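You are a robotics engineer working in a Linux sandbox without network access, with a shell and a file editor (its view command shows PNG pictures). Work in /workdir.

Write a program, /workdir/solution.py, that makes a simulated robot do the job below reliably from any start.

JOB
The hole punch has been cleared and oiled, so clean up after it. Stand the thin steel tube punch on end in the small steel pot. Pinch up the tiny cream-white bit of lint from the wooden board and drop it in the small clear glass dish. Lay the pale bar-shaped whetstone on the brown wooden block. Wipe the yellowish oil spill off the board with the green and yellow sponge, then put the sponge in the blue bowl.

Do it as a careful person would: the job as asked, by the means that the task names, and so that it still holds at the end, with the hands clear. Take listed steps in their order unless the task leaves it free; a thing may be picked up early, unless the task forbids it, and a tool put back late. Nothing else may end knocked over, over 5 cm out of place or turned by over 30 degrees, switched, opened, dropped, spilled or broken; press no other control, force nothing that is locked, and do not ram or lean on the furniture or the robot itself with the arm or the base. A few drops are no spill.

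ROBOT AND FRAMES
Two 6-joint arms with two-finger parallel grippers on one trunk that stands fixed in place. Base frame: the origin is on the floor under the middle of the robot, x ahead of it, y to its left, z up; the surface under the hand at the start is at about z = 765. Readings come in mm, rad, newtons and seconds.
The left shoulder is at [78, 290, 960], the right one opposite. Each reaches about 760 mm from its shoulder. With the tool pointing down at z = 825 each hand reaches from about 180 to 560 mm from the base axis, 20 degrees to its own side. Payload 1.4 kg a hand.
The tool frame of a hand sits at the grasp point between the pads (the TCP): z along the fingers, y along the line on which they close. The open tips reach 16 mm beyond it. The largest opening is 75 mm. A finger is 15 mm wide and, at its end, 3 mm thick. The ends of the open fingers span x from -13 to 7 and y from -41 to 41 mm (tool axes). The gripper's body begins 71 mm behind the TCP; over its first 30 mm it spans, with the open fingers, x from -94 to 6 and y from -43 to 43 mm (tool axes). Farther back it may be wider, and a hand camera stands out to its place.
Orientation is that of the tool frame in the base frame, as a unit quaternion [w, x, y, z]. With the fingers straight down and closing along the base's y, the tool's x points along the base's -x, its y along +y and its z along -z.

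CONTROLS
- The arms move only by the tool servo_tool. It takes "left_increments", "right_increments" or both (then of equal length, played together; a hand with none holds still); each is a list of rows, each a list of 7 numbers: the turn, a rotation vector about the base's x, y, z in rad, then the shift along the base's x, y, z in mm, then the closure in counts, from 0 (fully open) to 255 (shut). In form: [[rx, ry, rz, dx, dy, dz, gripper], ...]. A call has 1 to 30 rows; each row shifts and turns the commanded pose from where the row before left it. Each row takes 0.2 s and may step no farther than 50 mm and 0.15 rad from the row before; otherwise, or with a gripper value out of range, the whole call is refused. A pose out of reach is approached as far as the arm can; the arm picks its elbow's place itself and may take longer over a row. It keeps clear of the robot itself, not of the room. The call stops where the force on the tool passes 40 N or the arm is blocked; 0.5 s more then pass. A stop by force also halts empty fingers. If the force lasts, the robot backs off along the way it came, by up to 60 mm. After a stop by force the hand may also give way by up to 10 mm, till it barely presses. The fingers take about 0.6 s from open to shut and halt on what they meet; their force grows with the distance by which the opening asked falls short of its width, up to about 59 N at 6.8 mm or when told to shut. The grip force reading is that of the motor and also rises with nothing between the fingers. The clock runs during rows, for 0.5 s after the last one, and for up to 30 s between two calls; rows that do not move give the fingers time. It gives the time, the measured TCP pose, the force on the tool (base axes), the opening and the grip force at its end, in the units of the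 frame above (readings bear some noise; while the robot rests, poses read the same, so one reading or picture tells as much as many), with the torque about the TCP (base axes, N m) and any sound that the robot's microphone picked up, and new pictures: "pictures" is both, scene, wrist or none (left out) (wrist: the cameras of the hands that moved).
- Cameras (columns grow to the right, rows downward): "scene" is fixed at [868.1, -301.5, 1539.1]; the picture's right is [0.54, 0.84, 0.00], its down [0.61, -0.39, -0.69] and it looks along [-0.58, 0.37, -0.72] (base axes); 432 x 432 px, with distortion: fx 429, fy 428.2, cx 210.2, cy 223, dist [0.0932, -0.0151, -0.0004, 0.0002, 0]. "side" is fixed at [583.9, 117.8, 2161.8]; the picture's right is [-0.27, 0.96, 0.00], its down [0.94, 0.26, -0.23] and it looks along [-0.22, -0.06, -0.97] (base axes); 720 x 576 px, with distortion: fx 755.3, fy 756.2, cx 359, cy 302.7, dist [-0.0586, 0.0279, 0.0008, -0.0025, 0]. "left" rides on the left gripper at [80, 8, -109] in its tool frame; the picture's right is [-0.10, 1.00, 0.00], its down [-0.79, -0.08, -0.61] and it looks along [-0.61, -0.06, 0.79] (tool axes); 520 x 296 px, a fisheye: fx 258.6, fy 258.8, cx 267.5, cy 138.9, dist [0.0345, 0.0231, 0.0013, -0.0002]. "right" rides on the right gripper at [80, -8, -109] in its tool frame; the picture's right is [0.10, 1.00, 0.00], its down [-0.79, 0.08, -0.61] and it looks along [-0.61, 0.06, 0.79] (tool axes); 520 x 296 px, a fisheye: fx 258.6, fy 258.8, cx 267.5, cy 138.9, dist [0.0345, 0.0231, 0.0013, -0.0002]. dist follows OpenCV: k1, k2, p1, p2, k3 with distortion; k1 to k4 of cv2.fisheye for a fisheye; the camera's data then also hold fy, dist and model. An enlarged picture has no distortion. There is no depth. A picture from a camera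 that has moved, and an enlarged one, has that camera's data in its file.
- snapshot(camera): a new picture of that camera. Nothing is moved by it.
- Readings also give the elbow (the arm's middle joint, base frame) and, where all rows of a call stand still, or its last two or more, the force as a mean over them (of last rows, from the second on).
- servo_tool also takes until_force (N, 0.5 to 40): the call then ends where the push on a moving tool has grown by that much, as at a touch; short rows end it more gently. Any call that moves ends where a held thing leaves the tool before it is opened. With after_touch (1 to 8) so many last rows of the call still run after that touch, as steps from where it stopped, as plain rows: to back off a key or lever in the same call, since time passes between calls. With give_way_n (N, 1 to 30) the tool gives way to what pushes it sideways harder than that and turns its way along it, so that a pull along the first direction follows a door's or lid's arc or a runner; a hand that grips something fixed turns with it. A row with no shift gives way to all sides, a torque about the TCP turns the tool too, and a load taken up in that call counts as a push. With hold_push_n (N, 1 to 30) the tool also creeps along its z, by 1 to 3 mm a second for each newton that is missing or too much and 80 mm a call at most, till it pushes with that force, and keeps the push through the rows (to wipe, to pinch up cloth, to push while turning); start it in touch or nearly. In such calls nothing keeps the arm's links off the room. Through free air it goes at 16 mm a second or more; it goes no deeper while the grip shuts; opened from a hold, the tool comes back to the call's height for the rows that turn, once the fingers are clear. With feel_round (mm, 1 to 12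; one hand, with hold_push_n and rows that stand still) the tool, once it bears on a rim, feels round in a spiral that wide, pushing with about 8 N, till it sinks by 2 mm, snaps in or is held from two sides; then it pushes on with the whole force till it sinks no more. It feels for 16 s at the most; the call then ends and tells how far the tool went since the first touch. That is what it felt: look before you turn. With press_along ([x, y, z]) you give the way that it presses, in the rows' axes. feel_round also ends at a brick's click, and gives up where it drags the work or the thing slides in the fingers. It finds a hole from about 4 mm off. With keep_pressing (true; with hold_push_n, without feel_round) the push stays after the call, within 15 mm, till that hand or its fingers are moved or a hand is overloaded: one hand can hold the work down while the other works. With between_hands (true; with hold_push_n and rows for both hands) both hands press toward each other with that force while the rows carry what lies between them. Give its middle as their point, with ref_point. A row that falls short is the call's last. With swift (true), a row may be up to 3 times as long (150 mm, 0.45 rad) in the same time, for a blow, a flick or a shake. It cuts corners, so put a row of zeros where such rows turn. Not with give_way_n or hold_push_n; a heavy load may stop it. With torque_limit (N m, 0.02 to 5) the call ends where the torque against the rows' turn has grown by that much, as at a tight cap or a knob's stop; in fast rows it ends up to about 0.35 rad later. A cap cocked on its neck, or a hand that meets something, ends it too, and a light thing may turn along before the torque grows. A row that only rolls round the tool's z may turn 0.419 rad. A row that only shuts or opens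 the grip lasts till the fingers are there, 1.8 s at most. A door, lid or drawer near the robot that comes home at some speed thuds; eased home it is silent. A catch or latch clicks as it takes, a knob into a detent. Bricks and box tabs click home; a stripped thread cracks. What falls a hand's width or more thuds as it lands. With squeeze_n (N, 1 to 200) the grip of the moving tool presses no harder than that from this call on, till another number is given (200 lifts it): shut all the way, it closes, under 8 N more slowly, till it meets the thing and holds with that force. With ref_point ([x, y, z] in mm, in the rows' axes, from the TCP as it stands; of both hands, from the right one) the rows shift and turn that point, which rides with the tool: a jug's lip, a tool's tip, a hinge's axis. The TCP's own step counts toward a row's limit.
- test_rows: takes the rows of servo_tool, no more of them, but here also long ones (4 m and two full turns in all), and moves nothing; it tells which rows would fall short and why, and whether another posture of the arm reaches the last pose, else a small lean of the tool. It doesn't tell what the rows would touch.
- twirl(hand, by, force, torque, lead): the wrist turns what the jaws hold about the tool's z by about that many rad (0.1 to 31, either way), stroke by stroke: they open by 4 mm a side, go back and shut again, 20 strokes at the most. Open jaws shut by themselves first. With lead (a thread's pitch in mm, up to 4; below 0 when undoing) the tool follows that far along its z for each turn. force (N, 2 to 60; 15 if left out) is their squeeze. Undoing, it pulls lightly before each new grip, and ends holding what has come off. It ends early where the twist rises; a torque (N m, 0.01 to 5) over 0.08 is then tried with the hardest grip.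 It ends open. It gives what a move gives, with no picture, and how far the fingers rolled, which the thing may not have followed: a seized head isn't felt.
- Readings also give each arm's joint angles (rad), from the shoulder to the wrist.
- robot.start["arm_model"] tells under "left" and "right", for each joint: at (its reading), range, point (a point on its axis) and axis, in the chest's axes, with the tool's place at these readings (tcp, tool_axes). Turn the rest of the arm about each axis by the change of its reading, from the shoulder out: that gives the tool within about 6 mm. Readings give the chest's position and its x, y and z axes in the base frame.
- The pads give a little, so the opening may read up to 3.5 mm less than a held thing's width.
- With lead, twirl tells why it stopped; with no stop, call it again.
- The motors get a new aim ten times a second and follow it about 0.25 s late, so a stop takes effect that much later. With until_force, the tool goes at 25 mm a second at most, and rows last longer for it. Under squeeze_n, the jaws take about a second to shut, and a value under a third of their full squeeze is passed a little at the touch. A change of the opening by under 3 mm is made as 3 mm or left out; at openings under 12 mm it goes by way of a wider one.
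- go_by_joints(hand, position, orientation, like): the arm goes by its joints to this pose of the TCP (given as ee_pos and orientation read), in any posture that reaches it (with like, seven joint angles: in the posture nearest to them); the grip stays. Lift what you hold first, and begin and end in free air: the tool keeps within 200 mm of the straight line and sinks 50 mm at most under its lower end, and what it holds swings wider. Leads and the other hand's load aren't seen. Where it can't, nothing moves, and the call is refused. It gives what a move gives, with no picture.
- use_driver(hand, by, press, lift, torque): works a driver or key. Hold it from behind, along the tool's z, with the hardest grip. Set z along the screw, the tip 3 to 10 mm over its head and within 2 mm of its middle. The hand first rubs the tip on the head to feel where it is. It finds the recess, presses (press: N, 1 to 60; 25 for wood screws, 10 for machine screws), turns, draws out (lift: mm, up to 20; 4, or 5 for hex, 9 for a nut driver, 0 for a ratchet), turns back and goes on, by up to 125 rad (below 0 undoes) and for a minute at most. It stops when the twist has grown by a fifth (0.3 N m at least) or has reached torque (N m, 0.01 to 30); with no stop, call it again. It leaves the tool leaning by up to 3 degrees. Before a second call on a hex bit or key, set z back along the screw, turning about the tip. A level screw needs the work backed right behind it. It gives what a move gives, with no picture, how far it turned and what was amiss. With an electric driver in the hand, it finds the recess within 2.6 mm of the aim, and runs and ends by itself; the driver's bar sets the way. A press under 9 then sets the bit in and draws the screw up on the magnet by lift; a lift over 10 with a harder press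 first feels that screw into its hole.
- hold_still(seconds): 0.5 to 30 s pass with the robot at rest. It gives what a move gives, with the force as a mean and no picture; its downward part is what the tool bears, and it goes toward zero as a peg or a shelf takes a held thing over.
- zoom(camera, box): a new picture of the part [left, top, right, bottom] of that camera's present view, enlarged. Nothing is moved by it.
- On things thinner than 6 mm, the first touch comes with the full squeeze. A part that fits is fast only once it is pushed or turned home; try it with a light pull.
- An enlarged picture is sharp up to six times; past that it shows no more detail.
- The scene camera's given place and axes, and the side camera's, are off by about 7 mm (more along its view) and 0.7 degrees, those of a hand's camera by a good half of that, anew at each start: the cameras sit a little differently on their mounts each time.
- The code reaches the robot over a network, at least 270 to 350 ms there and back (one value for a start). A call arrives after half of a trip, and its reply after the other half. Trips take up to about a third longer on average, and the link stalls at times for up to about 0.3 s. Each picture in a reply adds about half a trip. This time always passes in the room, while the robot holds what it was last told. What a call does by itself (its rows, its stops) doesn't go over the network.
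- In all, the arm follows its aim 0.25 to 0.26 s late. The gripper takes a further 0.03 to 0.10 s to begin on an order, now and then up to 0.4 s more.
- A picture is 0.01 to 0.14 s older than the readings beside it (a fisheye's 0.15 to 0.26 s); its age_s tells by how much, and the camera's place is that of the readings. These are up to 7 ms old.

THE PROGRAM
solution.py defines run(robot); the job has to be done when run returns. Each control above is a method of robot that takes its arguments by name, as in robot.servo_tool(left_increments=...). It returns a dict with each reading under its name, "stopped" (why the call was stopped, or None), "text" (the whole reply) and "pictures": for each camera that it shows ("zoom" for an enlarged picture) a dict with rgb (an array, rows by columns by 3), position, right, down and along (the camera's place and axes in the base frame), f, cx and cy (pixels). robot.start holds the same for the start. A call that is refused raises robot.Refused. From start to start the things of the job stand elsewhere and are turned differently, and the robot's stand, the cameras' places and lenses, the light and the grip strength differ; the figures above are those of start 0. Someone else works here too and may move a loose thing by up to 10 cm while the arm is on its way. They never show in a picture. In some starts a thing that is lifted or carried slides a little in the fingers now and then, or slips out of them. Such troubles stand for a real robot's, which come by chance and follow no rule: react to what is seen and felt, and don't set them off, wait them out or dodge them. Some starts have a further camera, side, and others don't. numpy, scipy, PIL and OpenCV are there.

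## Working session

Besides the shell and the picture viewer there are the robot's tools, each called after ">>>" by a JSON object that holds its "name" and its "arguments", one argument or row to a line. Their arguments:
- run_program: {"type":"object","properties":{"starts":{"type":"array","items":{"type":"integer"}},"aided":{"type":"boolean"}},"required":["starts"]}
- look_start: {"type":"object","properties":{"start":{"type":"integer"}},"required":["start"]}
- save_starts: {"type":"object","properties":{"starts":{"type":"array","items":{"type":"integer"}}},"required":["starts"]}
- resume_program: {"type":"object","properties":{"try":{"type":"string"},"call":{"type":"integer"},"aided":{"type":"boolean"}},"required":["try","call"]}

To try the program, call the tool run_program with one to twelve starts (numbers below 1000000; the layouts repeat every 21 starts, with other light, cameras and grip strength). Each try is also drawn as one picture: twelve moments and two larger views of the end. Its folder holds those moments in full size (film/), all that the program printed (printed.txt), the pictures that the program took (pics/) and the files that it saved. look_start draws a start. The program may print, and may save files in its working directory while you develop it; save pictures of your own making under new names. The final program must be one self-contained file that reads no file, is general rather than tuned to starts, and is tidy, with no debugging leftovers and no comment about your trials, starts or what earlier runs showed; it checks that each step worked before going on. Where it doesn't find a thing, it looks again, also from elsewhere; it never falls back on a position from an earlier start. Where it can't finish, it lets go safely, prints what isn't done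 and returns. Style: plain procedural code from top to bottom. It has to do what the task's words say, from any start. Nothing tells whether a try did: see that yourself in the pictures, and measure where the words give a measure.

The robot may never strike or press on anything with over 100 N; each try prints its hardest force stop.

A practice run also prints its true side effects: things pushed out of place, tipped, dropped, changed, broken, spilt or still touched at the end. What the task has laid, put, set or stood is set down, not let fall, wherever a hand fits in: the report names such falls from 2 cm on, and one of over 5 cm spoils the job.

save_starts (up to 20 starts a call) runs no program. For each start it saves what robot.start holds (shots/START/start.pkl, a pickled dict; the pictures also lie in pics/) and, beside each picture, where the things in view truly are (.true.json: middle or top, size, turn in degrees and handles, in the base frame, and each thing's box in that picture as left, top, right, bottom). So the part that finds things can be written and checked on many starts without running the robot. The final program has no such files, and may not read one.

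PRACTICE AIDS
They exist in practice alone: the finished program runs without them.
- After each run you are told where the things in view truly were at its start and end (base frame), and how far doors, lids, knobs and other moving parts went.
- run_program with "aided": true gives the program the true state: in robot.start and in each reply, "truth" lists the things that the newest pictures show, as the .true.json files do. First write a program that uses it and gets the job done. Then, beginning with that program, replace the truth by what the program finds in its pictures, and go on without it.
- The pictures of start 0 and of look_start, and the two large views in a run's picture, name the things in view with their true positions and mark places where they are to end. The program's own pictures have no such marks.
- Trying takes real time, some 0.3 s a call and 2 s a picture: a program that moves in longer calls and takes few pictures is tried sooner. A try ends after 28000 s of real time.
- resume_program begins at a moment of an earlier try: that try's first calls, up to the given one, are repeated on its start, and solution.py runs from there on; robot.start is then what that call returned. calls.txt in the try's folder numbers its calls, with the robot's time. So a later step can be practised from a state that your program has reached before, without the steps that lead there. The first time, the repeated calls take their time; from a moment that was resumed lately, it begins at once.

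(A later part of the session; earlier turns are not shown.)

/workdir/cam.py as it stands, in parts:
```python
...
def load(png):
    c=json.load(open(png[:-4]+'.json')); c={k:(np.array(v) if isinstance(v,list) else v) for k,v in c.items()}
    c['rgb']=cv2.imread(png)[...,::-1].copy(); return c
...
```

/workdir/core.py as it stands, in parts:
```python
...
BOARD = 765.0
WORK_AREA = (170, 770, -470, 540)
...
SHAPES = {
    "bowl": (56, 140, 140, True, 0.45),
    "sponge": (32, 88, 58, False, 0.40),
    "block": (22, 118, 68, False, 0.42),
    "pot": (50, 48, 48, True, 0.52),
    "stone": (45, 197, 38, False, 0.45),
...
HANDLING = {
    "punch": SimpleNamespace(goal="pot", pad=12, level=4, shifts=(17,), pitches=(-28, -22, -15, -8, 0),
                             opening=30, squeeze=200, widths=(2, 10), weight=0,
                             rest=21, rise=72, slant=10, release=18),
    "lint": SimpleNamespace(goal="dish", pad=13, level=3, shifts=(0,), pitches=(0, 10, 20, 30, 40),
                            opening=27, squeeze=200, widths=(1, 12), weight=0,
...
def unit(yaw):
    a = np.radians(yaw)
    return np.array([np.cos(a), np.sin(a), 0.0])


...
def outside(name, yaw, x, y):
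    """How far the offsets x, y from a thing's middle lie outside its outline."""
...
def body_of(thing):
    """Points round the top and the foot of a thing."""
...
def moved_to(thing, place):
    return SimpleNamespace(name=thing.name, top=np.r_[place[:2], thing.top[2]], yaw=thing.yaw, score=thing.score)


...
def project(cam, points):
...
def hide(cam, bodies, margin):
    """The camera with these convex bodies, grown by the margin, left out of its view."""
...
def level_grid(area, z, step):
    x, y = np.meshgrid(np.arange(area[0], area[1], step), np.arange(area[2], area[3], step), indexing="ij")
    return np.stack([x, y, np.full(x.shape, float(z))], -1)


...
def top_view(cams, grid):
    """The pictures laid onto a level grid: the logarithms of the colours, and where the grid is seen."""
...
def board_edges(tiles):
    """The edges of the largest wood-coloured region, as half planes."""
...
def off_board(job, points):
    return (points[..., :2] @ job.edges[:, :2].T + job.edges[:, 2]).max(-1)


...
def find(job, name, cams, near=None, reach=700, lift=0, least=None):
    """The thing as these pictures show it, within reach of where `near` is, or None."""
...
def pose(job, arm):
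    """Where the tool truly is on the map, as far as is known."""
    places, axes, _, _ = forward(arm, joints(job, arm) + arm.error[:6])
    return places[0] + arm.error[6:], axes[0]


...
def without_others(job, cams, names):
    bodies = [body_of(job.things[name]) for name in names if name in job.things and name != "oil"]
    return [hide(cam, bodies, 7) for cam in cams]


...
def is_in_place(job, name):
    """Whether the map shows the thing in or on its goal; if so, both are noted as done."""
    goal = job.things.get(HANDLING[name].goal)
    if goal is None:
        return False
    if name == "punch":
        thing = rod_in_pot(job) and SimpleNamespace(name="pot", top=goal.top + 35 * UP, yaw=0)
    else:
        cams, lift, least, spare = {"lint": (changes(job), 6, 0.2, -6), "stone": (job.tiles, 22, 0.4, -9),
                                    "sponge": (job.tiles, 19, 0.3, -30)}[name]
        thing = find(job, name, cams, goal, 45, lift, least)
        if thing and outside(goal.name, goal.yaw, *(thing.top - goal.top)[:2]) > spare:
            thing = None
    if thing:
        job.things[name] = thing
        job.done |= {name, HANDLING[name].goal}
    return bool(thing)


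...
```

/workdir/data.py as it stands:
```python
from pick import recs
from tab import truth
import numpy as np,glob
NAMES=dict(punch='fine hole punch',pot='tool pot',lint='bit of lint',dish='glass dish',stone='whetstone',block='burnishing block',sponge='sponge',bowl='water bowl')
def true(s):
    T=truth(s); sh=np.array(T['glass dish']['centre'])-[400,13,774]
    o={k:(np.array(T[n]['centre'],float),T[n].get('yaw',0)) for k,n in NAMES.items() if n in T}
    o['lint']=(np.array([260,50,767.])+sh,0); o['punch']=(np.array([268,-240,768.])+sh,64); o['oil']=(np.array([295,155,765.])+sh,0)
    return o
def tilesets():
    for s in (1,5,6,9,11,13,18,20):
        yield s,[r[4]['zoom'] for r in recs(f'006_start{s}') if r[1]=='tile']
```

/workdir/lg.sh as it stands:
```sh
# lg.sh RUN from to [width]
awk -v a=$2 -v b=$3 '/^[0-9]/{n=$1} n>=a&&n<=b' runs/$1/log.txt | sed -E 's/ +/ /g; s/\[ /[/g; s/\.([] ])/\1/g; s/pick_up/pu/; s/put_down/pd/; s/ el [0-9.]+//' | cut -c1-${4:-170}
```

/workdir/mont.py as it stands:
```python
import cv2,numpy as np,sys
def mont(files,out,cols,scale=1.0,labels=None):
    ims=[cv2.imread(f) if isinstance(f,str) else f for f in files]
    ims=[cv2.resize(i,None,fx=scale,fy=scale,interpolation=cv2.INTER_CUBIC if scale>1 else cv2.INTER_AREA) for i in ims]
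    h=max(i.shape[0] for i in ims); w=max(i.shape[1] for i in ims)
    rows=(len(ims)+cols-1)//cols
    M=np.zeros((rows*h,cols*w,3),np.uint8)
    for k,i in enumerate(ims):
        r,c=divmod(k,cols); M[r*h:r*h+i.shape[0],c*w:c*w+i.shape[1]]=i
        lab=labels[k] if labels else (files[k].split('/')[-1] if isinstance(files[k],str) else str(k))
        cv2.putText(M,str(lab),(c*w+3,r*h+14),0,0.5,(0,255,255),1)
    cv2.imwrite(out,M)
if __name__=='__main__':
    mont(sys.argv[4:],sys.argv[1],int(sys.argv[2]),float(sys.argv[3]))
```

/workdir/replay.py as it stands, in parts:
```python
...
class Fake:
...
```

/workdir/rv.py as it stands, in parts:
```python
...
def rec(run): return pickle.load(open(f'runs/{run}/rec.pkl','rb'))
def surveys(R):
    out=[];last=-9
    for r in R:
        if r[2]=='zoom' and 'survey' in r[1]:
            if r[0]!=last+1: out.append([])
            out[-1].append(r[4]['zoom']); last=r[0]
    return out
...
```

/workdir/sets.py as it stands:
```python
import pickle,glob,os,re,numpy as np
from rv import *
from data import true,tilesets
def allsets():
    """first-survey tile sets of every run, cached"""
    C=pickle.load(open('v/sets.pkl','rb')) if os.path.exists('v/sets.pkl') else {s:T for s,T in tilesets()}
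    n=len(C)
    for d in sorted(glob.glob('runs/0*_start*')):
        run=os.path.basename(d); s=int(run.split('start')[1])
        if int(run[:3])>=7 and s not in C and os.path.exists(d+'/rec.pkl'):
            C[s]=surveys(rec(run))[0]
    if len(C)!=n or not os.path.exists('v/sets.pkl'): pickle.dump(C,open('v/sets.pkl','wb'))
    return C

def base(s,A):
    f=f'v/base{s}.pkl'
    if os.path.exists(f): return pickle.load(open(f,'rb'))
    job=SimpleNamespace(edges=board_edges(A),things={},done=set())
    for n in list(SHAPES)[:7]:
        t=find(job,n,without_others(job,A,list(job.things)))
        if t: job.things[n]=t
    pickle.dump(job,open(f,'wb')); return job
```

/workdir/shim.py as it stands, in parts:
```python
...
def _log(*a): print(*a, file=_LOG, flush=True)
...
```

View /workdir/runs/017_start74/film.png

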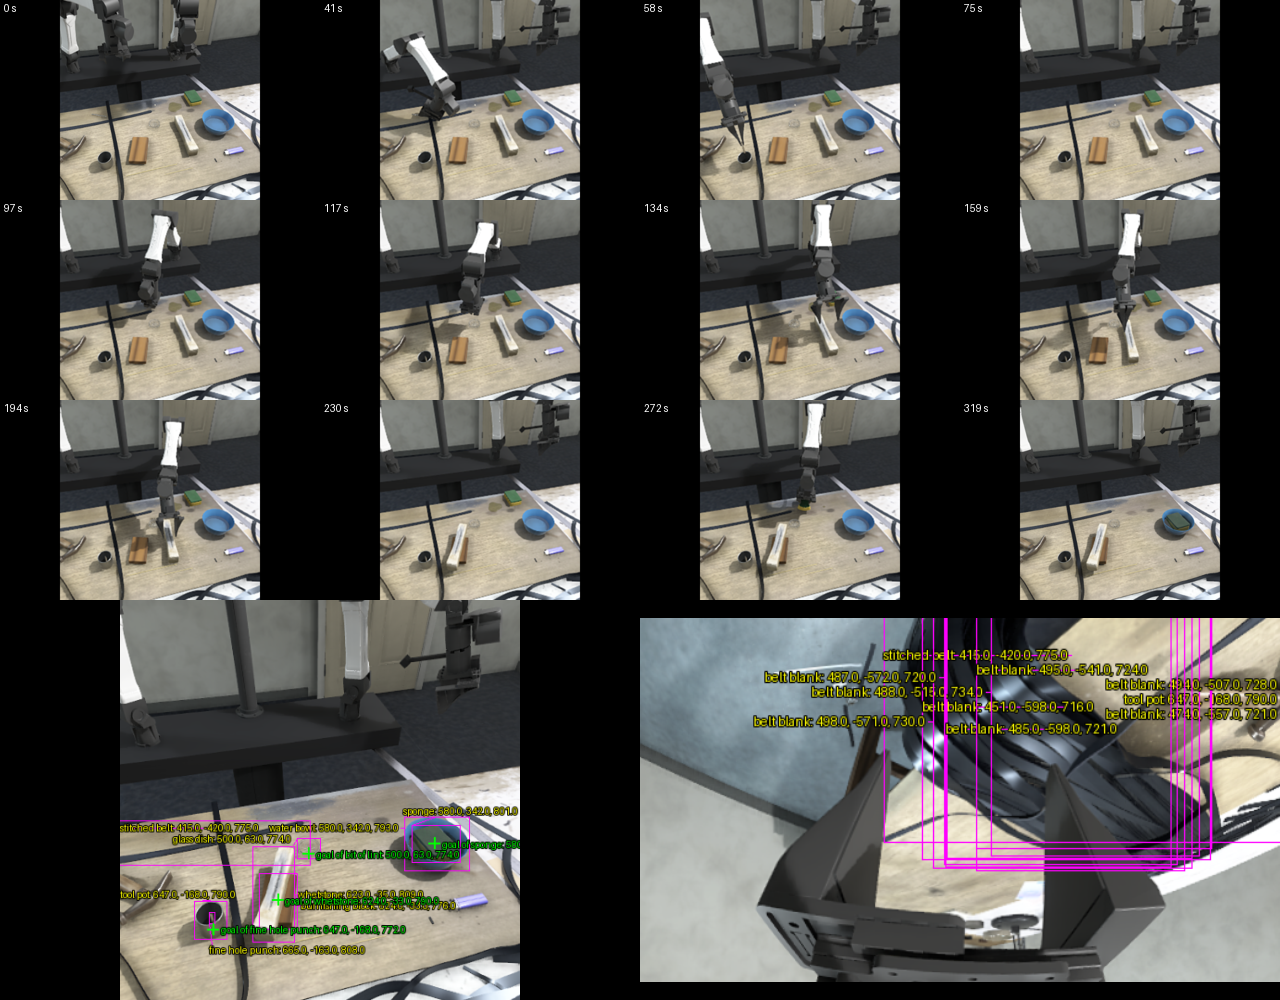

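```bash
cd /workdir; cat > shim2.py <<'E'

# ---- development: the map shows some things elsewhere until the arm sets off for them
_PENDING = {}
def _board_points(cam):
    h, w = cam['rgb'].shape[:2]; v, u = np.mgrid[:h, :w]
    ray = np.array(cam['along']) + ((u - cam['cx']) / cam['f'])[..., None] * cam['right'] + ((v - cam['cy']) / cam.get('fy', cam['f']))[..., None] * cam['down']
    return cam['position'] + ray * ((BOARD - cam['position'][2]) / ray[..., 2])[..., None]
def _doctor(tiles, thing, d):
    masks = [1 - hide(dict(t, clear=np.ones(t['rgb'].shape[:2], np.uint8)), [body_of(thing)], 7)['clear'] for t in tiles]
    out = []
    for t, m in zip(tiles, masks):
        rgb = cv2.inpaint(np.ascontiguousarray(t['rgb']), m, 5, cv2.INPAINT_TELEA) if m.any() else t['rgb'].copy()
        P = _board_points(t) - d
        for s, sm in zip(tiles, masks):
            uv = project(s, P).astype(np.float32)
            hit = cv2.remap(sm, uv, None, cv2.INTER_NEAREST) > 0
            rgb[hit] = cv2.remap(s['rgb'], uv, None, cv2.INTER_LINEAR, borderMode=cv2.BORDER_REPLICATE)[hit]
        out.append(dict(t, rgb=rgb))
    return out
_sp = scene_pictures
def scene_pictures(job, area, span):
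    tiles = _sp(job, area, span)
    if area != WORK_AREA: return tiles
    if job.edges is None:
        j = SimpleNamespace(edges=board_edges(tiles), things={})
        for n in SHAPES:
            t = find(j, n, without_others(j, tiles, list(j.things)))
            if t: j.things[n] = t
        rng = np.random.default_rng(int(job.robot.start['left_ee_pos'][0] * 10))
        placed = dict(j.things)
        for n in _MOVED:
            if n not in j.things: continue
            for _ in range(400):
                d = unit(rng.uniform(0, 360)) * rng.uniform(25, 100); new = moved_to(j.things[n], j.things[n].top + d); b = body_of(new)
                if off_board(j, b).max() < -5 and new.top[0] < 640 and all(outside(o.name, o.yaw, *(b - o.top).T[:2]).min() > 25 and outside(n, new.yaw, *(o.top - new.top)[:2]) > 25 for k, o in placed.items() if k not in (n, n + '2')):
                    _PENDING[n] = (j.things[n], d); placed[n + '2'] = new; _log('   FAKE', n, j.things[n].top, d); break
    for thing, d in _PENDING.values(): tiles = _doctor(tiles, thing, d)
    return tiles
_pu = pick_up
def pick_up(job, name):
    _PENDING.pop(name, None); _PENDING.pop(HANDLING[name].goal, None)
    return _pu(job, name)
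E
python3 - <<'E'
s=open('/workdir/core.py').read()
old='''    if goal is None:
        return False
    if name == "punch":
'''
new='''    if goal is None:
        return False
    shifted = find(job, goal.name, job.tiles, goal, 120, 0, 0.85 * goal.score)
    if shifted and np.linalg.norm(shifted.top - goal.top) > 25:
        goal = job.things[goal.name] = shifted
    if name == "punch":
'''
assert old in s; open('/workdir/core.py','w').write(s.replace(old,new))
E
cat rv.py; cat > d21.py <<'E'
# goal re-found on the last survey: would it falsely seem shifted?
from rv import *
import glob,os
from sets import base
for d in sorted(glob.glob('runs/01[4-7]*')):
    run=os.path.basename(d); S=surveys(rec(run)); A=S[0]; B=S[-1][-len(A):]
    job=base(int(run.split('start')[1]),A); o=[]
    for n in ('pot','dish','block','bowl'):
        g=job.things[n]; t=find(job,n,B,g,120,0,0.01)
        o.append(f'{n} {t.score/g.score:.2f} {np.linalg.norm(t.top-g.top):3.0f}')
    print(run,' | '.join(o),flush=True)
E
export OMP_NUM_THREADS=1; python3 d21.py
```

```text
import pickle,numpy as np
from core import *
from mont import mont
def rec(run): return pickle.load(open(f'runs/{run}/rec.pkl','rb'))
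def surveys(R):
    out=[];last=-9
    for r in R:
        if r[2]=='zoom' and 'survey' in r[1]:
            if r[0]!=last+1: out.append([])
            out[-1].append(r[4]['zoom']); last=r[0]
    return out
def crop(T,p,z,h,n=200):
    v,_=top_view(T,level_grid((p[0]-h,p[0]+h,p[1]-h,p[1]+h),z,2*h/n)); return (np.exp(v)-10).clip(0,255).astype(np.uint8)[:n,:n,::-1].copy()
def pics(R,ns): 
    D={r[0]:r for r in R}; return [list(D[n][4].values())[0]['rgb'][...,::-1].copy() for n in ns]
014_start46 pot 0.99   0 | dish 0.94   1 | block 0.50  33 | bowl 0.73   0
014_start51 pot 0.93   0 | dish 1.00   1 | block 0.30  59 | bowl 0.74   0
014_start52 pot 0.94   2 | dish 0.94   1 | block 0.35   2 | bowl 0.74   0
014_start60 pot 0.98   0 | dish 0.95   1 | block 0.41  43 | bowl 0.72  16
015_start44 pot 1.00   0 | dish 0.88   2 | block 0.43  45 | bowl 0.76   2
015_start51 pot 0.83   0 | dish 0.99   1 | block 0.39  49 | bowl 0.74   0
015_start57 pot 0.96   0 | dish 0.86   2 | block 0.72  37 | bowl 1.00   0
015_start60 pot 0.97   0 | dish 0.94   1 | block 0.44  14 | bowl 0.73   0
016_start64 pot 0.95   0 | dish 0.91   1 | block 0.53  39 | bowl 0.73   0
016_start66 pot 0.98   0 | dish 0.93   1 | block 0.89  48 | bowl 0.67   0
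016_start68 pot 0.99   0 | dish 1.01   1 | block 0.61   6 | bowl 0.80   0
016_start69 pot 0.94   6 | dish 0.91   2 | block 0.43  39 | bowl 0.73   0
016_start70 pot 0.93   0 | dish 1.09   4 | block 0.53  22 | bowl 0.76   0
016_start71 pot 0.94   0 | dish 0.94   1 | block 0.45   9 | bowl 0.77   0
017_start74 pot 0.98   2 | dish 0.98   1 | block 0.42   0 | bowl 0.73   0
017_start76 pot 1.00   0 | dish 0.85   1 | block 0.59  47 | bowl 0.77   0
017_start77 pot 1.00   0 | dish 0.96   1 | block 0.40   0 | bowl 0.70   0
017_start79 pot 0.96   0 | dish 0.91   1 | block 0.59  30 | bowl 0.77   0
017_start80 pot 0.97   0 | dish 0.92   1 | block 0.69  35 | bowl 0.77   0
017_start82 pot 0.92   2 | dish 0.92   1 | block 0.47   0 | bowl 0.75   0
017_start83 pot 0.99   0 | dish 0.87   1 | block 0.48   6 | bowl 0.77   0
```

```bash
cd /workdir; python3 - <<'E'
s=open('/workdir/core.py').read()
old='''    shifted = find(job, goal.name, job.tiles, goal, 120, 0, 0.85 * goal.score)
'''
new='''    shifted = name != "stone" and find(job, goal.name, job.tiles, goal, 120, 0, 0.65 * goal.score)
'''
assert old in s; open('/workdir/core.py','w').write(s.replace(old,new))
E
cat > d22.py <<'E'
from rv import *
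import core
src=open('shim2.py').read()
R=rec('017_start80'); A=surveys(R)[0]
g=core.__dict__; g['_log']=print; g['_MOVED']=['pot','dish','block','bowl','punch','lint','stone','sponge']
core.scene_pictures=lambda job,a,s:A
exec(src,g)
job=SimpleNamespace(edges=None,robot=SimpleNamespace(start=R[0][3]))
T=core.scene_pictures(job,WORK_AREA,330)
j = SimpleNamespace(edges=board_edges(T), things={})
for n in SHAPES:
    t = find(j, n, without_others(j, T, list(j.things)))
    if t: j.things[n] = t; print(n,t.top,round(t.score,2))
v,_=top_view(T,level_grid(WORK_AREA,BOARD,1.2)); cv2.imwrite('v/a.png',(np.exp(v)-10).clip(0,255).astype(np.uint8)[...,::-1])
E
export OMP_NUM_THREADS=1; time python3 d22.py
```

```text
   FAKE pot [ 533. -177.  815.] [ 80.30914734 -54.28020387   0.        ]
   FAKE dish [505.  55. 782.] [-71.512789    48.70374275   0.        ]
   FAKE block [641.  -1. 787.] [-26.67187789   2.66068145   0.        ]
   FAKE bowl [572. 330. 821.] [40.22690499 21.83481615  0.        ]
   FAKE punch [ 374.25 -198.25  768.  ] [65.334623   58.63541373  0.        ]
   FAKE lint [366.5  91.5 768. ] [ 43.82345538 -81.31674057   0.        ]
   FAKE stone [602. 170. 810.] [-6.91427747 27.9701317   0.        ]
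   FAKE sponge [420.5 346.5 797. ] [-33.84153126 -52.59256648   0.        ]
bowl [610. 352. 821.] 0.78
sponge [386.5 296.5 797. ] 0.83
block [615.   1. 787.] 0.58
pot [ 607. -229.  815.] 1.02
stone [596. 196. 810.] 0.69
dish [433.75 102.5  782.  ] 0.46
oil [404.5 188.5 765. ] 0.92
punch [ 441.75 -134.5   768.  ] 0.52
real	0m39.895s
user	0m40.172s
sys	0m1.343s
```

View /workdir/v/a.png

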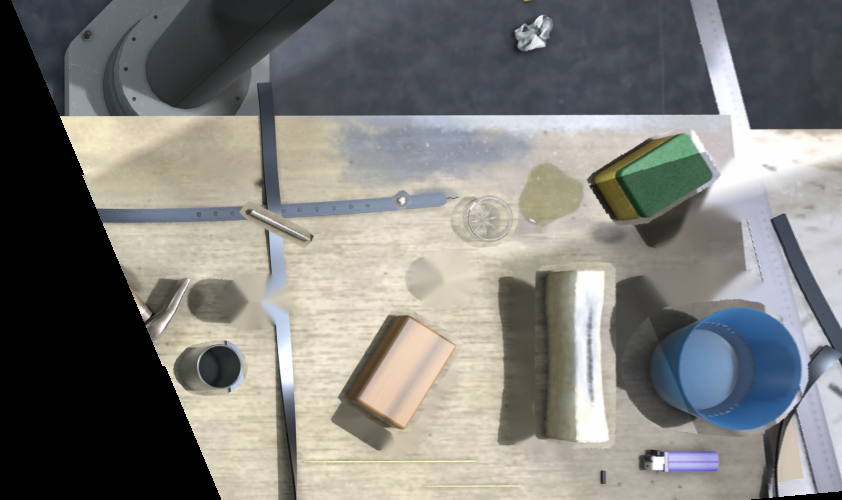

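```bash
cd /workdir; (cat core.py shim.py; echo "_MOVED=['pot','dish','block','bowl']"; cat shim2.py) > solution.py; python3 -c "import ast;ast.parse(open('solution.py').read())"
```

```text
(no output)
```

>>> {"name": "run_program", "arguments": {
  "starts": [84,87,90],
  "aided": true
}}

```text
start 84: the program ran to its end; ended at 508 s after 258 calls; force stops 1, the hardest at 40 N; side effects: water bowl tipped; spilled 53 ml or g; spilled 8 ml, which were soaked up; water bowl was pushed out of place; something was spilt; picture: runs/018_start84/film.png
truly, at the start (base frame, mm): fine hole punch middle [268.0, -240.0, 768.0], turned 64.0 degrees; tool pot middle [512.0, -213.0, 790.0], turned -179.0 degrees; glass dish middle [400.0, 13.0, 774.0], turned -90.0 degrees; whetstone middle [499.0, 130.0, 788.0], turned 0.0 degrees; burnishing block middle [466.0, -103.0, 776.0], turned 20.0 degrees; sponge middle [289.0, 298.0, 781.0]; water bowl middle [460.0, 305.0, 793.0], turned -153.0 degrees; looped strap middle [509.0, -283.0, 773.0], its own corners [[160.0, -205.0, 763.0], [385.0, -581.0, 791.0], [666.0, -328.0, 765.0], [667.0, -163.0, 766.0]], 96% lying open; cobbler's hammer middle [401.0, -398.0, 778.0], turned 46.0 degrees; steel rule middle [484.0, 448.0, 762.0], turned 14.0 degrees; leather scrap middle [640.0, 210.0, 766.0], turned -90.0 degrees; lighter middle [620.0, 300.0, 770.0], turned -90.0 degrees; oily skewer middle [620.0, -50.0, 766.0], turned -90.0 degrees; short skewer middle [650.0, 50.0, 766.0], turned -90.0 degrees
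truly, at the end (base frame, mm): fine hole punch middle [527.0, -205.0, 807.0], turned 35.0 degrees; tool pot middle [512.0, -213.0, 790.0], turned -179.0 degrees; bit of lint middle [407.0, 8.0, 773.0], turned -89.0 degrees; glass dish middle [400.0, 13.0, 774.0], turned -90.0 degrees; whetstone middle [477.0, -112.0, 809.0], turned -29.0 degrees; burnishing block middle [478.0, -107.0, 776.0], turned 21.0 degrees; sponge middle [492.0, 320.0, 782.0]; water bowl middle [401.0, 326.0, 821.0], turned -104.0 degrees; stitched belt middle [315.0, -470.0, 775.0], its own corners [[294.0, 16.0, 766.0], [250.0, -966.0, 770.0], [366.0, -743.0, 779.0], [329.0, -316.0, 766.0]], 100% lying open; belt blank middle [388.0, -565.0, 734.0], its own corners [[811.0, -564.0, 771.0], [173.0, -566.0, 758.0], [176.0, -485.0, 464.0], [812.0, -582.0, 772.0]], 100% lying open; belt blank middle [394.0, -557.0, 728.0], its own corners [[747.0, -530.0, 768.0], [147.0, -535.0, 436.0], [166.0, -583.0, 751.0], [836.0, -554.0, 770.0]], 100% lying open; belt blank middle [406.0, -559.0, 737.0], its own corners [[819.0, -537.0, 766.0], [195.0, -509.0, 505.0], [195.0, -527.0, 502.0], [579.0, -574.0, 767.0]], 100% lying open; belt blank middle [374.0, -607.0, 721.0], its own corners [[800.0, -584.0, 773.0], [140.0, -567.0, 418.0], [145.0, -618.0, 715.0], [370.0, -631.0, 779.0]], 100% lying open; belt blank middle [399.0, -584.0, 731.0], its own corners [[825.0, -572.0, 770.0], [176.0, -478.0, 482.0], [169.0, -577.0, 671.0], [708.0, -606.0, 767.0]], 100% lying open; belt blank middle [409.0, -522.0, 726.0], its own corners [[527.0, -489.0, 781.0], [361.0, -554.0, 797.0], [189.0, -479.0, 424.0], [861.0, -528.0, 764.0]], 100% lying open; belt blank middle [414.0, -575.0, 736.0], its own corners [[850.0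, -569.0, 766.0], [181.0, -473.0, 506.0], [181.0, -489.0, 499.0], [607.0, -598.0, 766.0]], 100% lying open
truly, parts that move: gas lever slides from 0 (shut) to 3 (open) mm: -0 at the start, -0 to -0 on the way, -0 at the end; spark wheel turns from 0 (shut) to 360 (open) degrees: -0 at the start, -0 to -0 on the way, -0 at the end
Setback with the lint: stopped in row 1 (right hand): the force on the tool passed its limit at 40 N (the readings are from after the stop); the commanded pose is now the measured one
Setback with the lint: the lint is not between the fingers
Setback with the lint: the lint is not between the fingers
Setback with the lint: the lint is not between the fingers
Setback with the lint: the lint is not between the fingers
Second try at putting the stone down: the stone does not come to rest on the block
All done.

start 87: the program ran to its end; ended at 826 s after 365 calls; force stops 0; side effects: none; picture: runs/018_start87/film.png
truly, at the start (base frame, mm): fine hole punch middle [318.0, -190.0, 768.0], turned 64.0 degrees; tool pot middle [461.0, -94.0, 790.0], turned -163.0 degrees; glass dish middle [450.0, 63.0, 774.0], turned -90.0 degrees; whetstone middle [549.0, 180.0, 788.0], turned 0.0 degrees; burnishing block middle [598.0, -47.0, 776.0], turned -161.0 degrees; sponge middle [366.0, 390.0, 781.0]; water bowl middle [546.0, 365.0, 793.0], turned -111.0 degrees; cobbler's hammer middle [451.0, -348.0, 778.0], turned 46.0 degrees; steel rule middle [534.0, 498.0, 762.0], turned 14.0 degrees; looped strap middle [559.0, -233.0, 773.0], its own corners [[210.0, -155.0, 763.0], [435.0, -531.0, 791.0], [716.0, -278.0, 765.0], [717.0, -113.0, 766.0]], 96% lying open; lighter middle [670.0, 350.0, 770.0], turned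 -90.0 degrees; leather scrap middle [690.0, 260.0, 766.0], turned -90.0 degrees
truly, at the end (base frame, mm): fine hole punch middle [474.0, -93.0, 801.0], turned 26.0 degrees; tool pot middle [467.0, -93.0, 790.0], turned -165.0 degrees; bit of lint middle [448.0, 66.0, 773.0], turned -87.0 degrees; glass dish middle [448.0, 65.0, 774.0], turned -87.0 degrees; whetstone middle [609.0, -36.0, 809.0], turned -31.0 degrees; burnishing block middle [598.0, -47.0, 776.0], turned -161.0 degrees; sponge middle [558.0, 330.0, 810.0]; water bowl middle [537.0, 343.0, 793.0], turned -95.0 degrees; stitched belt middle [365.0, -420.0, 775.0], its own corners [[344.0, 66.0, 766.0], [300.0, -916.0, 770.0], [416.0, -693.0, 779.0], [379.0, -266.0, 766.0]], 100% lying open; belt blank middle [401.0, -598.0, 716.0], its own corners [[669.0, -448.0, 785.0], [174.0, -558.0, 366.0], [582.0, -668.0, 777.0], [650.0, -658.0, 778.0]], 99% lying open; belt blank middle [424.0, -557.0, 721.0], its own corners [[850.0, -534.0, 773.0], [190.0, -517.0, 418.0], [195.0, -568.0, 715.0], [420.0, -581.0, 779.0]], 100% lying open; belt blank middle [438.0, -515.0, 734.0], its own corners [[861.0, -514.0, 771.0], [223.0, -516.0, 758.0], [226.0, -435.0, 464.0], [862.0, -532.0, 772.0]], 100% lying open; belt blank middle [448.0, -571.0, 730.0], its own corners [[865.0, -544.0, 772.0], [182.0, -534.0, 436.0], [180.0, -584.0, 670.0], [350.0, -608.0, 782.0]], 100% lying open; belt blank middle [444.0, -507.0, 728.0], its own corners [[797.0, -480.0, 768.0], [197.0, -485.0, 436.0], [216.0, -533.0, 751.0], [886.0, -504.0, 770.0]], 100% lying open; belt blank middle [437.0, -572.0, 720.0], its own corners [[870.0, -575.0, 769.0], [216.0, -452.0, 442.0], [295.0, -613.0, 772.0], [751.0, -607.0, 767.0]], 100%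 lying open; belt blank middle [435.0, -598.0, 721.0], its own corners [[861.0, -589.0, 770.0], [194.0, -517.0, 441.0], [193.0, -534.0, 436.0], [775.0, -630.0, 766.0]], 100% lying open
truly, parts that move: spark wheel turns from 0 (shut) to 360 (open) degrees: -0 at the start, -0 to -0 on the way, -0 at the end; gas lever slides from 0 (shut) to 3 (open) mm: -0 at the start, -0 to -0 on the way, -0 at the end
Setback with the sponge: the sponge is nowhere to be seen
Setback with the sponge: the sponge is nowhere to be seen
Setback with the sponge: the sponge is nowhere to be seen
Setback with the sponge: the sponge is nowhere to be seen
Setback with the sponge: the sponge is nowhere to be seen
Setback with the sponge: the sponge is nowhere to be seen
Setback with the sponge: the sponge is nowhere to be seen
Not done: the sponge is not at the bowl

start 90: the program ran to its end; ended at 2098 s after 551 calls; force stops 1, the hardest at 40 N; side effects: glass dish was pushed out of place; picture: runs/018_start90/film.png
truly, at the start (base frame, mm): fine hole punch middle [268.0, -190.0, 768.0], turned 64.0 degrees; tool pot middle [417.0, -98.0, 790.0], turned 160.0 degrees; glass dish middle [400.0, 63.0, 774.0], turned -90.0 degrees; whetstone middle [499.0, 180.0, 788.0], turned 0.0 degrees; burnishing block middle [547.0, -2.0, 776.0], turned 88.0 degrees; sponge middle [319.0, 374.0, 781.0]; water bowl middle [515.0, 328.0, 793.0], turned 92.0 degrees; looped strap middle [509.0, -233.0, 773.0], its own corners [[160.0, -155.0, 763.0], [385.0, -531.0, 791.0], [666.0, -277.0, 765.0], [667.0, -113.0, 766.0]], 96% lying open; cobbler's hammer middle [401.0, -348.0, 778.0], turned 47.0 degrees; steel rule middle [484.0, 498.0, 762.0], turned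 14.0 degrees; lighter middle [620.0, 350.0, 770.0], turned -90.0 degrees; leather scrap middle [640.0, 260.0, 766.0], turned -90.0 degrees; oily skewer middle [620.0, 0.0, 766.0], turned -90.0 degrees; scrap of card middle [583.0, 484.0, 760.0], its own corners [[519.0, 491.0, 760.0], [524.0, 458.0, 760.0], [648.0, 477.0, 760.0], [642.0, 510.0, 760.0]], 100% lying open
truly, at the end (base frame, mm): fine hole punch middle [527.0, -144.0, 768.0], turned 15.0 degrees; tool pot middle [417.0, -98.0, 790.0], turned 160.0 degrees; bit of lint middle [406.0, 49.0, 767.0], turned -36.0 degrees; glass dish middle [456.0, 90.0, 774.0], turned -111.0 degrees; whetstone middle [520.0, -41.0, 809.0], turned -30.0 degrees; burnishing block middle [547.0, -2.0, 776.0], turned 88.0 degrees; sponge middle [516.0, 327.0, 799.0]; water bowl middle [515.0, 328.0, 793.0], turned 92.0 degrees; stitched belt middle [315.0, -420.0, 775.0], its own corners [[294.0, 66.0, 766.0], [250.0, -916.0, 770.0], [366.0, -693.0, 779.0], [330.0, -266.0, 766.0]], 100% lying open; belt blank middle [388.0, -515.0, 734.0], its own corners [[811.0, -513.0, 771.0], [173.0, -516.0, 758.0], [176.0, -435.0, 464.0], [812.0, -531.0, 772.0]], 100% lying open; belt blank middle [374.0, -557.0, 721.0], its own corners [[800.0, -534.0, 773.0], [140.0, -517.0, 418.0], [145.0, -568.0, 715.0], [370.0, -581.0, 779.0]], 100% lying open; belt blank middle [394.0, -507.0, 728.0], its own corners [[748.0, -480.0, 768.0], [147.0, -485.0, 436.0], [166.0, -533.0, 751.0], [837.0, -504.0, 770.0]], 100% lying open; belt blank middle [398.0, -571.0, 730.0], its own corners [[815.0, -544.0, 772.0], [132.0, -534.0, 436.0], [130.0, -584.0, 670.0], [300.0, -608.0, 782.0]], 100% lying open; belt blank middle [351.0, -598.0, 716.0], its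 own corners [[619.0, -448.0, 785.0], [124.0, -558.0, 366.0], [532.0, -668.0, 777.0], [600.0, -657.0, 778.0]], 99% lying open; belt blank middle [400.0, -534.0, 731.0], its own corners [[826.0, -522.0, 770.0], [176.0, -428.0, 482.0], [169.0, -527.0, 671.0], [708.0, -556.0, 767.0]], 100% lying open; belt blank middle [406.0, -509.0, 737.0], its own corners [[819.0, -487.0, 766.0], [195.0, -459.0, 505.0], [195.0, -477.0, 502.0], [579.0, -524.0, 767.0]], 100% lying open
truly, parts that move: spark wheel turns from 0 (shut) to 360 (open) degrees: -0 at the start, -0 to -0 on the way, -0 at the end; gas lever slides from 0 (shut) to 3 (open) mm: -0 at the start, -0 to -0 on the way, -0 at the end
Setback with the punch: the punch is not between the fingers
Setback with the punch: the punch is nowhere to be seen
Setback with the punch: the punch is nowhere to be seen
Setback with the punch: the punch is nowhere to be seen
Setback with the punch: the punch is nowhere to be seen
Setback with the punch: the punch is nowhere to be seen
Setback with the punch: the punch is nowhere to be seen
Setback with the lint: the lint has been moved
Setback with the lint: the lint has been moved
Setback with the lint: the lint is not between the fingers
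Setback with the lint: the lint is not between the fingers
Setback with the lint: stopped in row 2 (left hand): the force on the tool passed its limit at 40 N (the readings are from after the stop); the commanded pose is now the measured one
Not done: the punch is not at the pot
```

```bash
cd /workdir; for s in 84 87 90; do echo "== $s"; grep FAKE runs/018_start$s/log.txt; awk '/^[0-9]/{n=$1; w=$2} w ~ /put_down\/travel$/ && /find|register/ {print n, $0}' runs/018_start$s/log.txt | sed -E 's/ +/ /g' | head -48 | cut -c1-70 | paste - - - ; done
```

```text
== 84
   FAKE pot [ 515. -233.  815.] [-52.2  14.9   0. ]
   FAKE dish [402.5  -8.8 782. ] [-36.9  16.8   0. ]
   FAKE block [ 469. -123.  787.] [48.8 83.2  0. ]
   FAKE bowl [462. 284. 821.] [ 60.  -18.8   0. ]
21 register [ 6.6 7.8 -3.8] [1.1 1.6 2.6]	21 find pot s [ 515. -233. 815.] 0 s0.84	21 find pot s none
24 register [ 0.1 1. -0.3] [0.1 0.1 0.3]	24 find pot s [ 515. -233. 815.] 0 s0.82	24 find pot s none
50 register [-1.3 3.5 2.6] [-0.6 0.2 -0.9]	50 find dish s [402.8 -8.5 782. ] 0 s0.45	50 find dish s none
53 register [-0.4 -0.6 0.5] [0.2 0. 0.1]	53 find dish s [402.2 -9. 782. ] 0 s0.43	53 find dish s none
198 register [ 6.2 1.3 -3.5] [ 0.3 0.3 -1. ]	198 find block s [ 483. -127. 787.] 21 s0.53	198 find block s none
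206 register [-1.4 -0.5 -0.4] [-0. -0.1 -0.3]	206 find block s [ 481. -129. 787.] 21 s0.58	206 find block s none
209 register [-0.3 -1. 0.1] [0.1 0.1 0.2]	209 find block s [ 529. -137. 787.] -68 s0.39	209 find block s none
243 register [-7.7 8.3 6.7] [-0.6 0.9 0.9]	243 find bowl s none	243 find bowl w none
== 87
   FAKE pot [469. -85. 815.] [-77.4  42.7   0. ]
   FAKE dish [460.  70. 782.] [63.3  9.   0. ]
   FAKE block [603. -39. 787.] [-39.    7.7   0. ]
   FAKE bowl [556. 364. 821.] [ 26.6 -42.9   0. ]
22 register [-1.5 -5.9 -3.6] [-0.6 0. -0.8]	22 find pot s [469. -85. 815.] 0 s0.83	22 find pot s none
25 register [-4.1 3.4 0.3] [-0.2 -0.4 -0.2]	25 find pot s [469. -85. 815.] 0 s0.84	25 find pot s none
52 register [-6.6 -5.2 2.3] [-0.7 -0.1 -0.5]	52 find dish s none	52 find dish w [457.8 70.2 782. ] 0 s0.40
52 find dish s none	57 register [ 2.7 2.5 -0.4] [0.1 0. 0.3]	57 find dish s [459.8 69.8 782. ] 0 s0.45
57 find dish s none	86 register [-2. 4.5 -1.7] [ 0.7 0.8 -0.1]	86 find block s [619. -33. 787.] 18 s0.70
86 find block s none	89 register [-1.6 -4.9 -1.8] [ 0.2 -0.4 -0.2]	89 find block s [619. -33. 787.] 18 s0.55
89 find block s none	124 register [-8.1 -1.5 2.7] [ 0.2 -0. 0.2]	124 find bowl s [556. 362. 821.] 0 s0.47
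124 find bowl s none		
== 90
   FAKE pot [ 415. -109.  815.] [ 65.  -56.4   0. ]
   FAKE dish [397.5  48.8 782. ] [-23.1 -14.3   0. ]
   FAKE block [545. -13. 787.] [-28.6 -36.5   0. ]
   FAKE bowl [508. 314. 821.] [-29.   18.3   0. ]
26 register [ 0.5 11.5 -9.3] [0.7 1.9 0.9]	26 find pot s [ 439. -173. 815.] 0 s0.56	26 find pot s [ 437. -175. 815.] 0 s0.54
26 find pot s none	26 find pot w none	333 register [-2.4 -1.3 2. ] [-0.1 0.2 -0.1]
333 find dish s [396.8 49.2 782. ] 0 s0.51	333 find dish s none	336 register [ 0. -0.1 0.5] [0.5 0.4 0.2]
336 find dish s [397.5 48.8 782. ] 0 s0.50	336 find dish s none	486 register [1.4 0.9 0.7] [ 0.9 1.6 -0.3]
486 find block s none	486 find block w none	527 register [-2.6 1.8 2.2] [-1.2 1.2 -0.7]
527 find bowl s [508. 314. 821.] 0 s0.62	527 find bowl s none	531 register [-5.3 1.7 2.3] [ 0.3 -0.2 1.2]
531 find bowl s [508. 314. 821.] 0 s0.48	531 find bowl s none	
```

```bash
cd /workdir; cat > d23.py <<'E'
import pickle,glob,os,numpy as np
for d in sorted(glob.glob('runs/0*')):
    if not os.path.exists(d+'/rec.pkl') or int(d[5:8])<7: continue
    R=pickle.load(open(d+'/rec.pkl','rb')); T={}; o=[]; held=set()
    for r in R:
        x=r[3]
        for t in x.get('truth') or []:
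            n=t['name']
            if n=='belt blank' or 'centre' not in t: continue
            c=np.array(t['centre'])
            dist=min(np.linalg.norm(np.array(x[s+'_ee_pos'])-c) for s in ('left','right')) if 'left_ee_pos' in x else 999
            if n in T and np.linalg.norm(c-T[n])>8 and n not in held:
                if dist>60: o.append(f'{n}@{r[0]} {np.linalg.norm(c-T[n]):.0f}mm d{dist:.0f} {r[1][-22:]}')
                held.add(n)
            T[n]=c
    if o: print(d[5:],'; '.join(o))
E
python3 d23.py
```

```text
007_start0 leather strap@20 88mm d999 has_moved/hand_picture
007_start4 leather strap@25 88mm d362 put_down/travel
008_start0 leather strap@20 88mm d999 has_moved/hand_picture
008_start4 leather strap@24 88mm d364 put_down/travel
009_start2 leather strap@28 89mm d999 has_moved/hand_picture
009_start30 leather strap@211 157mm d344 pick_up/travel
009_start31 leather strap@95 157mm d320 pick_up/travel
009_start33 leather strap@27 89mm d373 put_down/travel
009_start36 leather strap@65 43mm d999 has_moved/hand_picture
009_start39 leather strap@78 43mm d345 pick_up/travel
014_start46 leather strap@20 89mm d353 put_down/travel
014_start51 leather strap@22 16mm d377 put_down/travel
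014_start52 leather strap@63 157mm d329 pick_up/travel
014_start60 leather strap@68 43mm d999 has_moved/hand_picture; water bowl@80 9mm d137 recover/let_go
015_start44 leather strap@27 89mm d999 has_moved/hand_picture
015_start51 leather strap@21 16mm d379 put_down/travel
015_start57 leather strap@103 43mm d999 has_moved/hand_picture
015_start60 leather strap@69 43mm d999 has_moved/hand_picture
016_start64 leather strap@20 89mm d390 put_down/travel
016_start66 leather strap@66 157mm d303 pick_up
016_start68 leather strap@67 157mm d311 pick_up
016_start69 leather strap@90 157mm d303 pick_up
016_start70 leather strap@47 89mm d374 put_down/travel
016_start71 leather strap@85 157mm d999 has_moved/hand_picture
017_start74 leather strap@21 89mm d334 put_down/travel
017_start76 leather strap@26 89mm d358 put_down/travel
017_start77 leather strap@62 43mm d328 pick_up/travel
017_start79 leather strap@68 43mm d999 s_moved/scene_pictures
017_start80 leather strap@90 157mm d290 put_down/travel
017_start82 leather strap@25 89mm d395 put_down/lower
017_start83 leather strap@26 88mm d381 put_down/travel
018_start84 leather strap@29 89mm d339 put_down
018_start87 leather strap@30 80mm d414 put_down
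018_start90 leather strap@32 88mm d377 put_down/let_go/grip; glass dish@406 11mm d66 pick_up/pick_up/grip
```

```bash
cd /workdir; cat replay.py; cat d16.py; du -sh runs/017_start74/rec.pkl; free -g | head -2
```

```text
# replay a recorded run through a (possibly wrapped) module
import pickle
class Done(BaseException): pass
class Fake:
    class Refused(Exception): pass
    def __init__(s,run):
        s.R=pickle.load(open(f'runs/{run}/rec.pkl','rb')); s.n=0; s.start=dict(s.R[0][3],pictures=s.R[0][4]); s.truth={}
    def __getattr__(s,name):
        def call(**k):
            s.n+=1
            if s.n>=len(s.R) or s.R[s.n][2]!=name: raise Done(s.n)
            r=s.R[s.n]
            for t in r[3].get('truth') or []: s.truth[t['name']]=t
            return dict(r[3],pictures=r[4])
        return call
import sys,numpy as np,core015 as C
from replay import *
np.set_printoptions(suppress=True,precision=1)
hp=C.hand_picture; last=[None]
def hand_picture(job,arm,p=None):
    last[0]=hp(job,arm,p); return last[0]
C.hand_picture=hand_picture
hm=C.has_moved
def has_moved(job,arm,name):
    old=job.things[name]; r=hm(job,arm,name)
    if name in('sponge','stone','pot','dish','bowl','block'):
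        others=[o for o in C.plainer_than(job,name) if not arm.load or o!=arm.load.name]
        close=C.without_others(job,[last[0]],others)
        new=C.find(job,name,close,old,12,0,0.01)
        ax=old.yaw if not C.SHAPES[name][3] else C.bearing(arm,old.top)
        if new: d=new.top-old.top; print(f' [{job.robot.n} {name} al {d@C.unit(ax):.0f} ac {d@C.unit(ax+90):.1f} y {new.yaw-old.yaw:.0f} s{new.score:.2f}]',end='',flush=True)
        else: print(f' [{name} none]',end='')
    return r
C.has_moved=has_moved
C.print=lambda *a:None
for run in sys.argv[1:]:
    print(run,end=':'); F=Fake(run)
    if run=='015_start57': F.R=F.R[:150]
    try: C.run(F)
    except Done as e: print(' diverged',e,end='')
    print()
37M	runs/017_start74/rec.pkl
               total        used        free      shared  buff/cache   available
Mem:               3           0           2           0           1           3
```

```bash
cd /workdir; cp core.py core_v4.py; mkdir -p v/hm; cat > d24.py <<'E'
# dump the state at every has_moved call
import sys,importlib,copy,pickle,numpy as np
from replay import *
run=sys.argv[1]
C=importlib.import_module({'015':'core015','016':'core016','017':'core_v4'}[run[:3]])
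hp=C.hand_picture; last={}
def hand_picture(job,arm,p=None):
    last['c']=hp(job,arm,p); return last['c']
C.hand_picture=hand_picture
sp=C.scene_pictures
def scene_pictures(job,a,s):
    last['s']=sp(job,a,s); return last['s']
C.scene_pictures=scene_pictures
hm=C.has_moved; O=[]
def has_moved(job,arm,name):
    last['s']=None; things=copy.deepcopy(job.things); r=hm(job,arm,name)
    O.append(dict(n=job.robot.n,name=name,things=things,load=arm.load and arm.load.name,close=last['c'],scene=last['s'],tiles=job.tiles,edges=job.edges,done=set(job.done),pose=C.pose(job,arm),loadpts=arm.load and arm.load.points))
    return r
C.has_moved=has_moved
C.print=lambda *a:None
try: C.run(Fake(run))
except Done as e: print(run,'diverged',e)
pickle.dump(O,open(f'v/hm/{run}.pkl','wb')); print(run,len(O))
E
export OMP_NUM_THREADS=1; time (ls runs | grep -E "^01[67]|015_start(44|51|60)" | xargs -P2 -n1 python3 d24.py)
```

```text
015_start44 12
015_start51 16
015_start60 15
016_start64 12
016_start68 12
016_start66 12
016_start69 14
016_start71 12
017_start74 14
016_start70 13
017_start76 12
017_start77 12
017_start79 12
017_start80 12
017_start83 12
017_start82 12
real	9m8.741s
user	17m25.041s
sys	0m29.924s
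```

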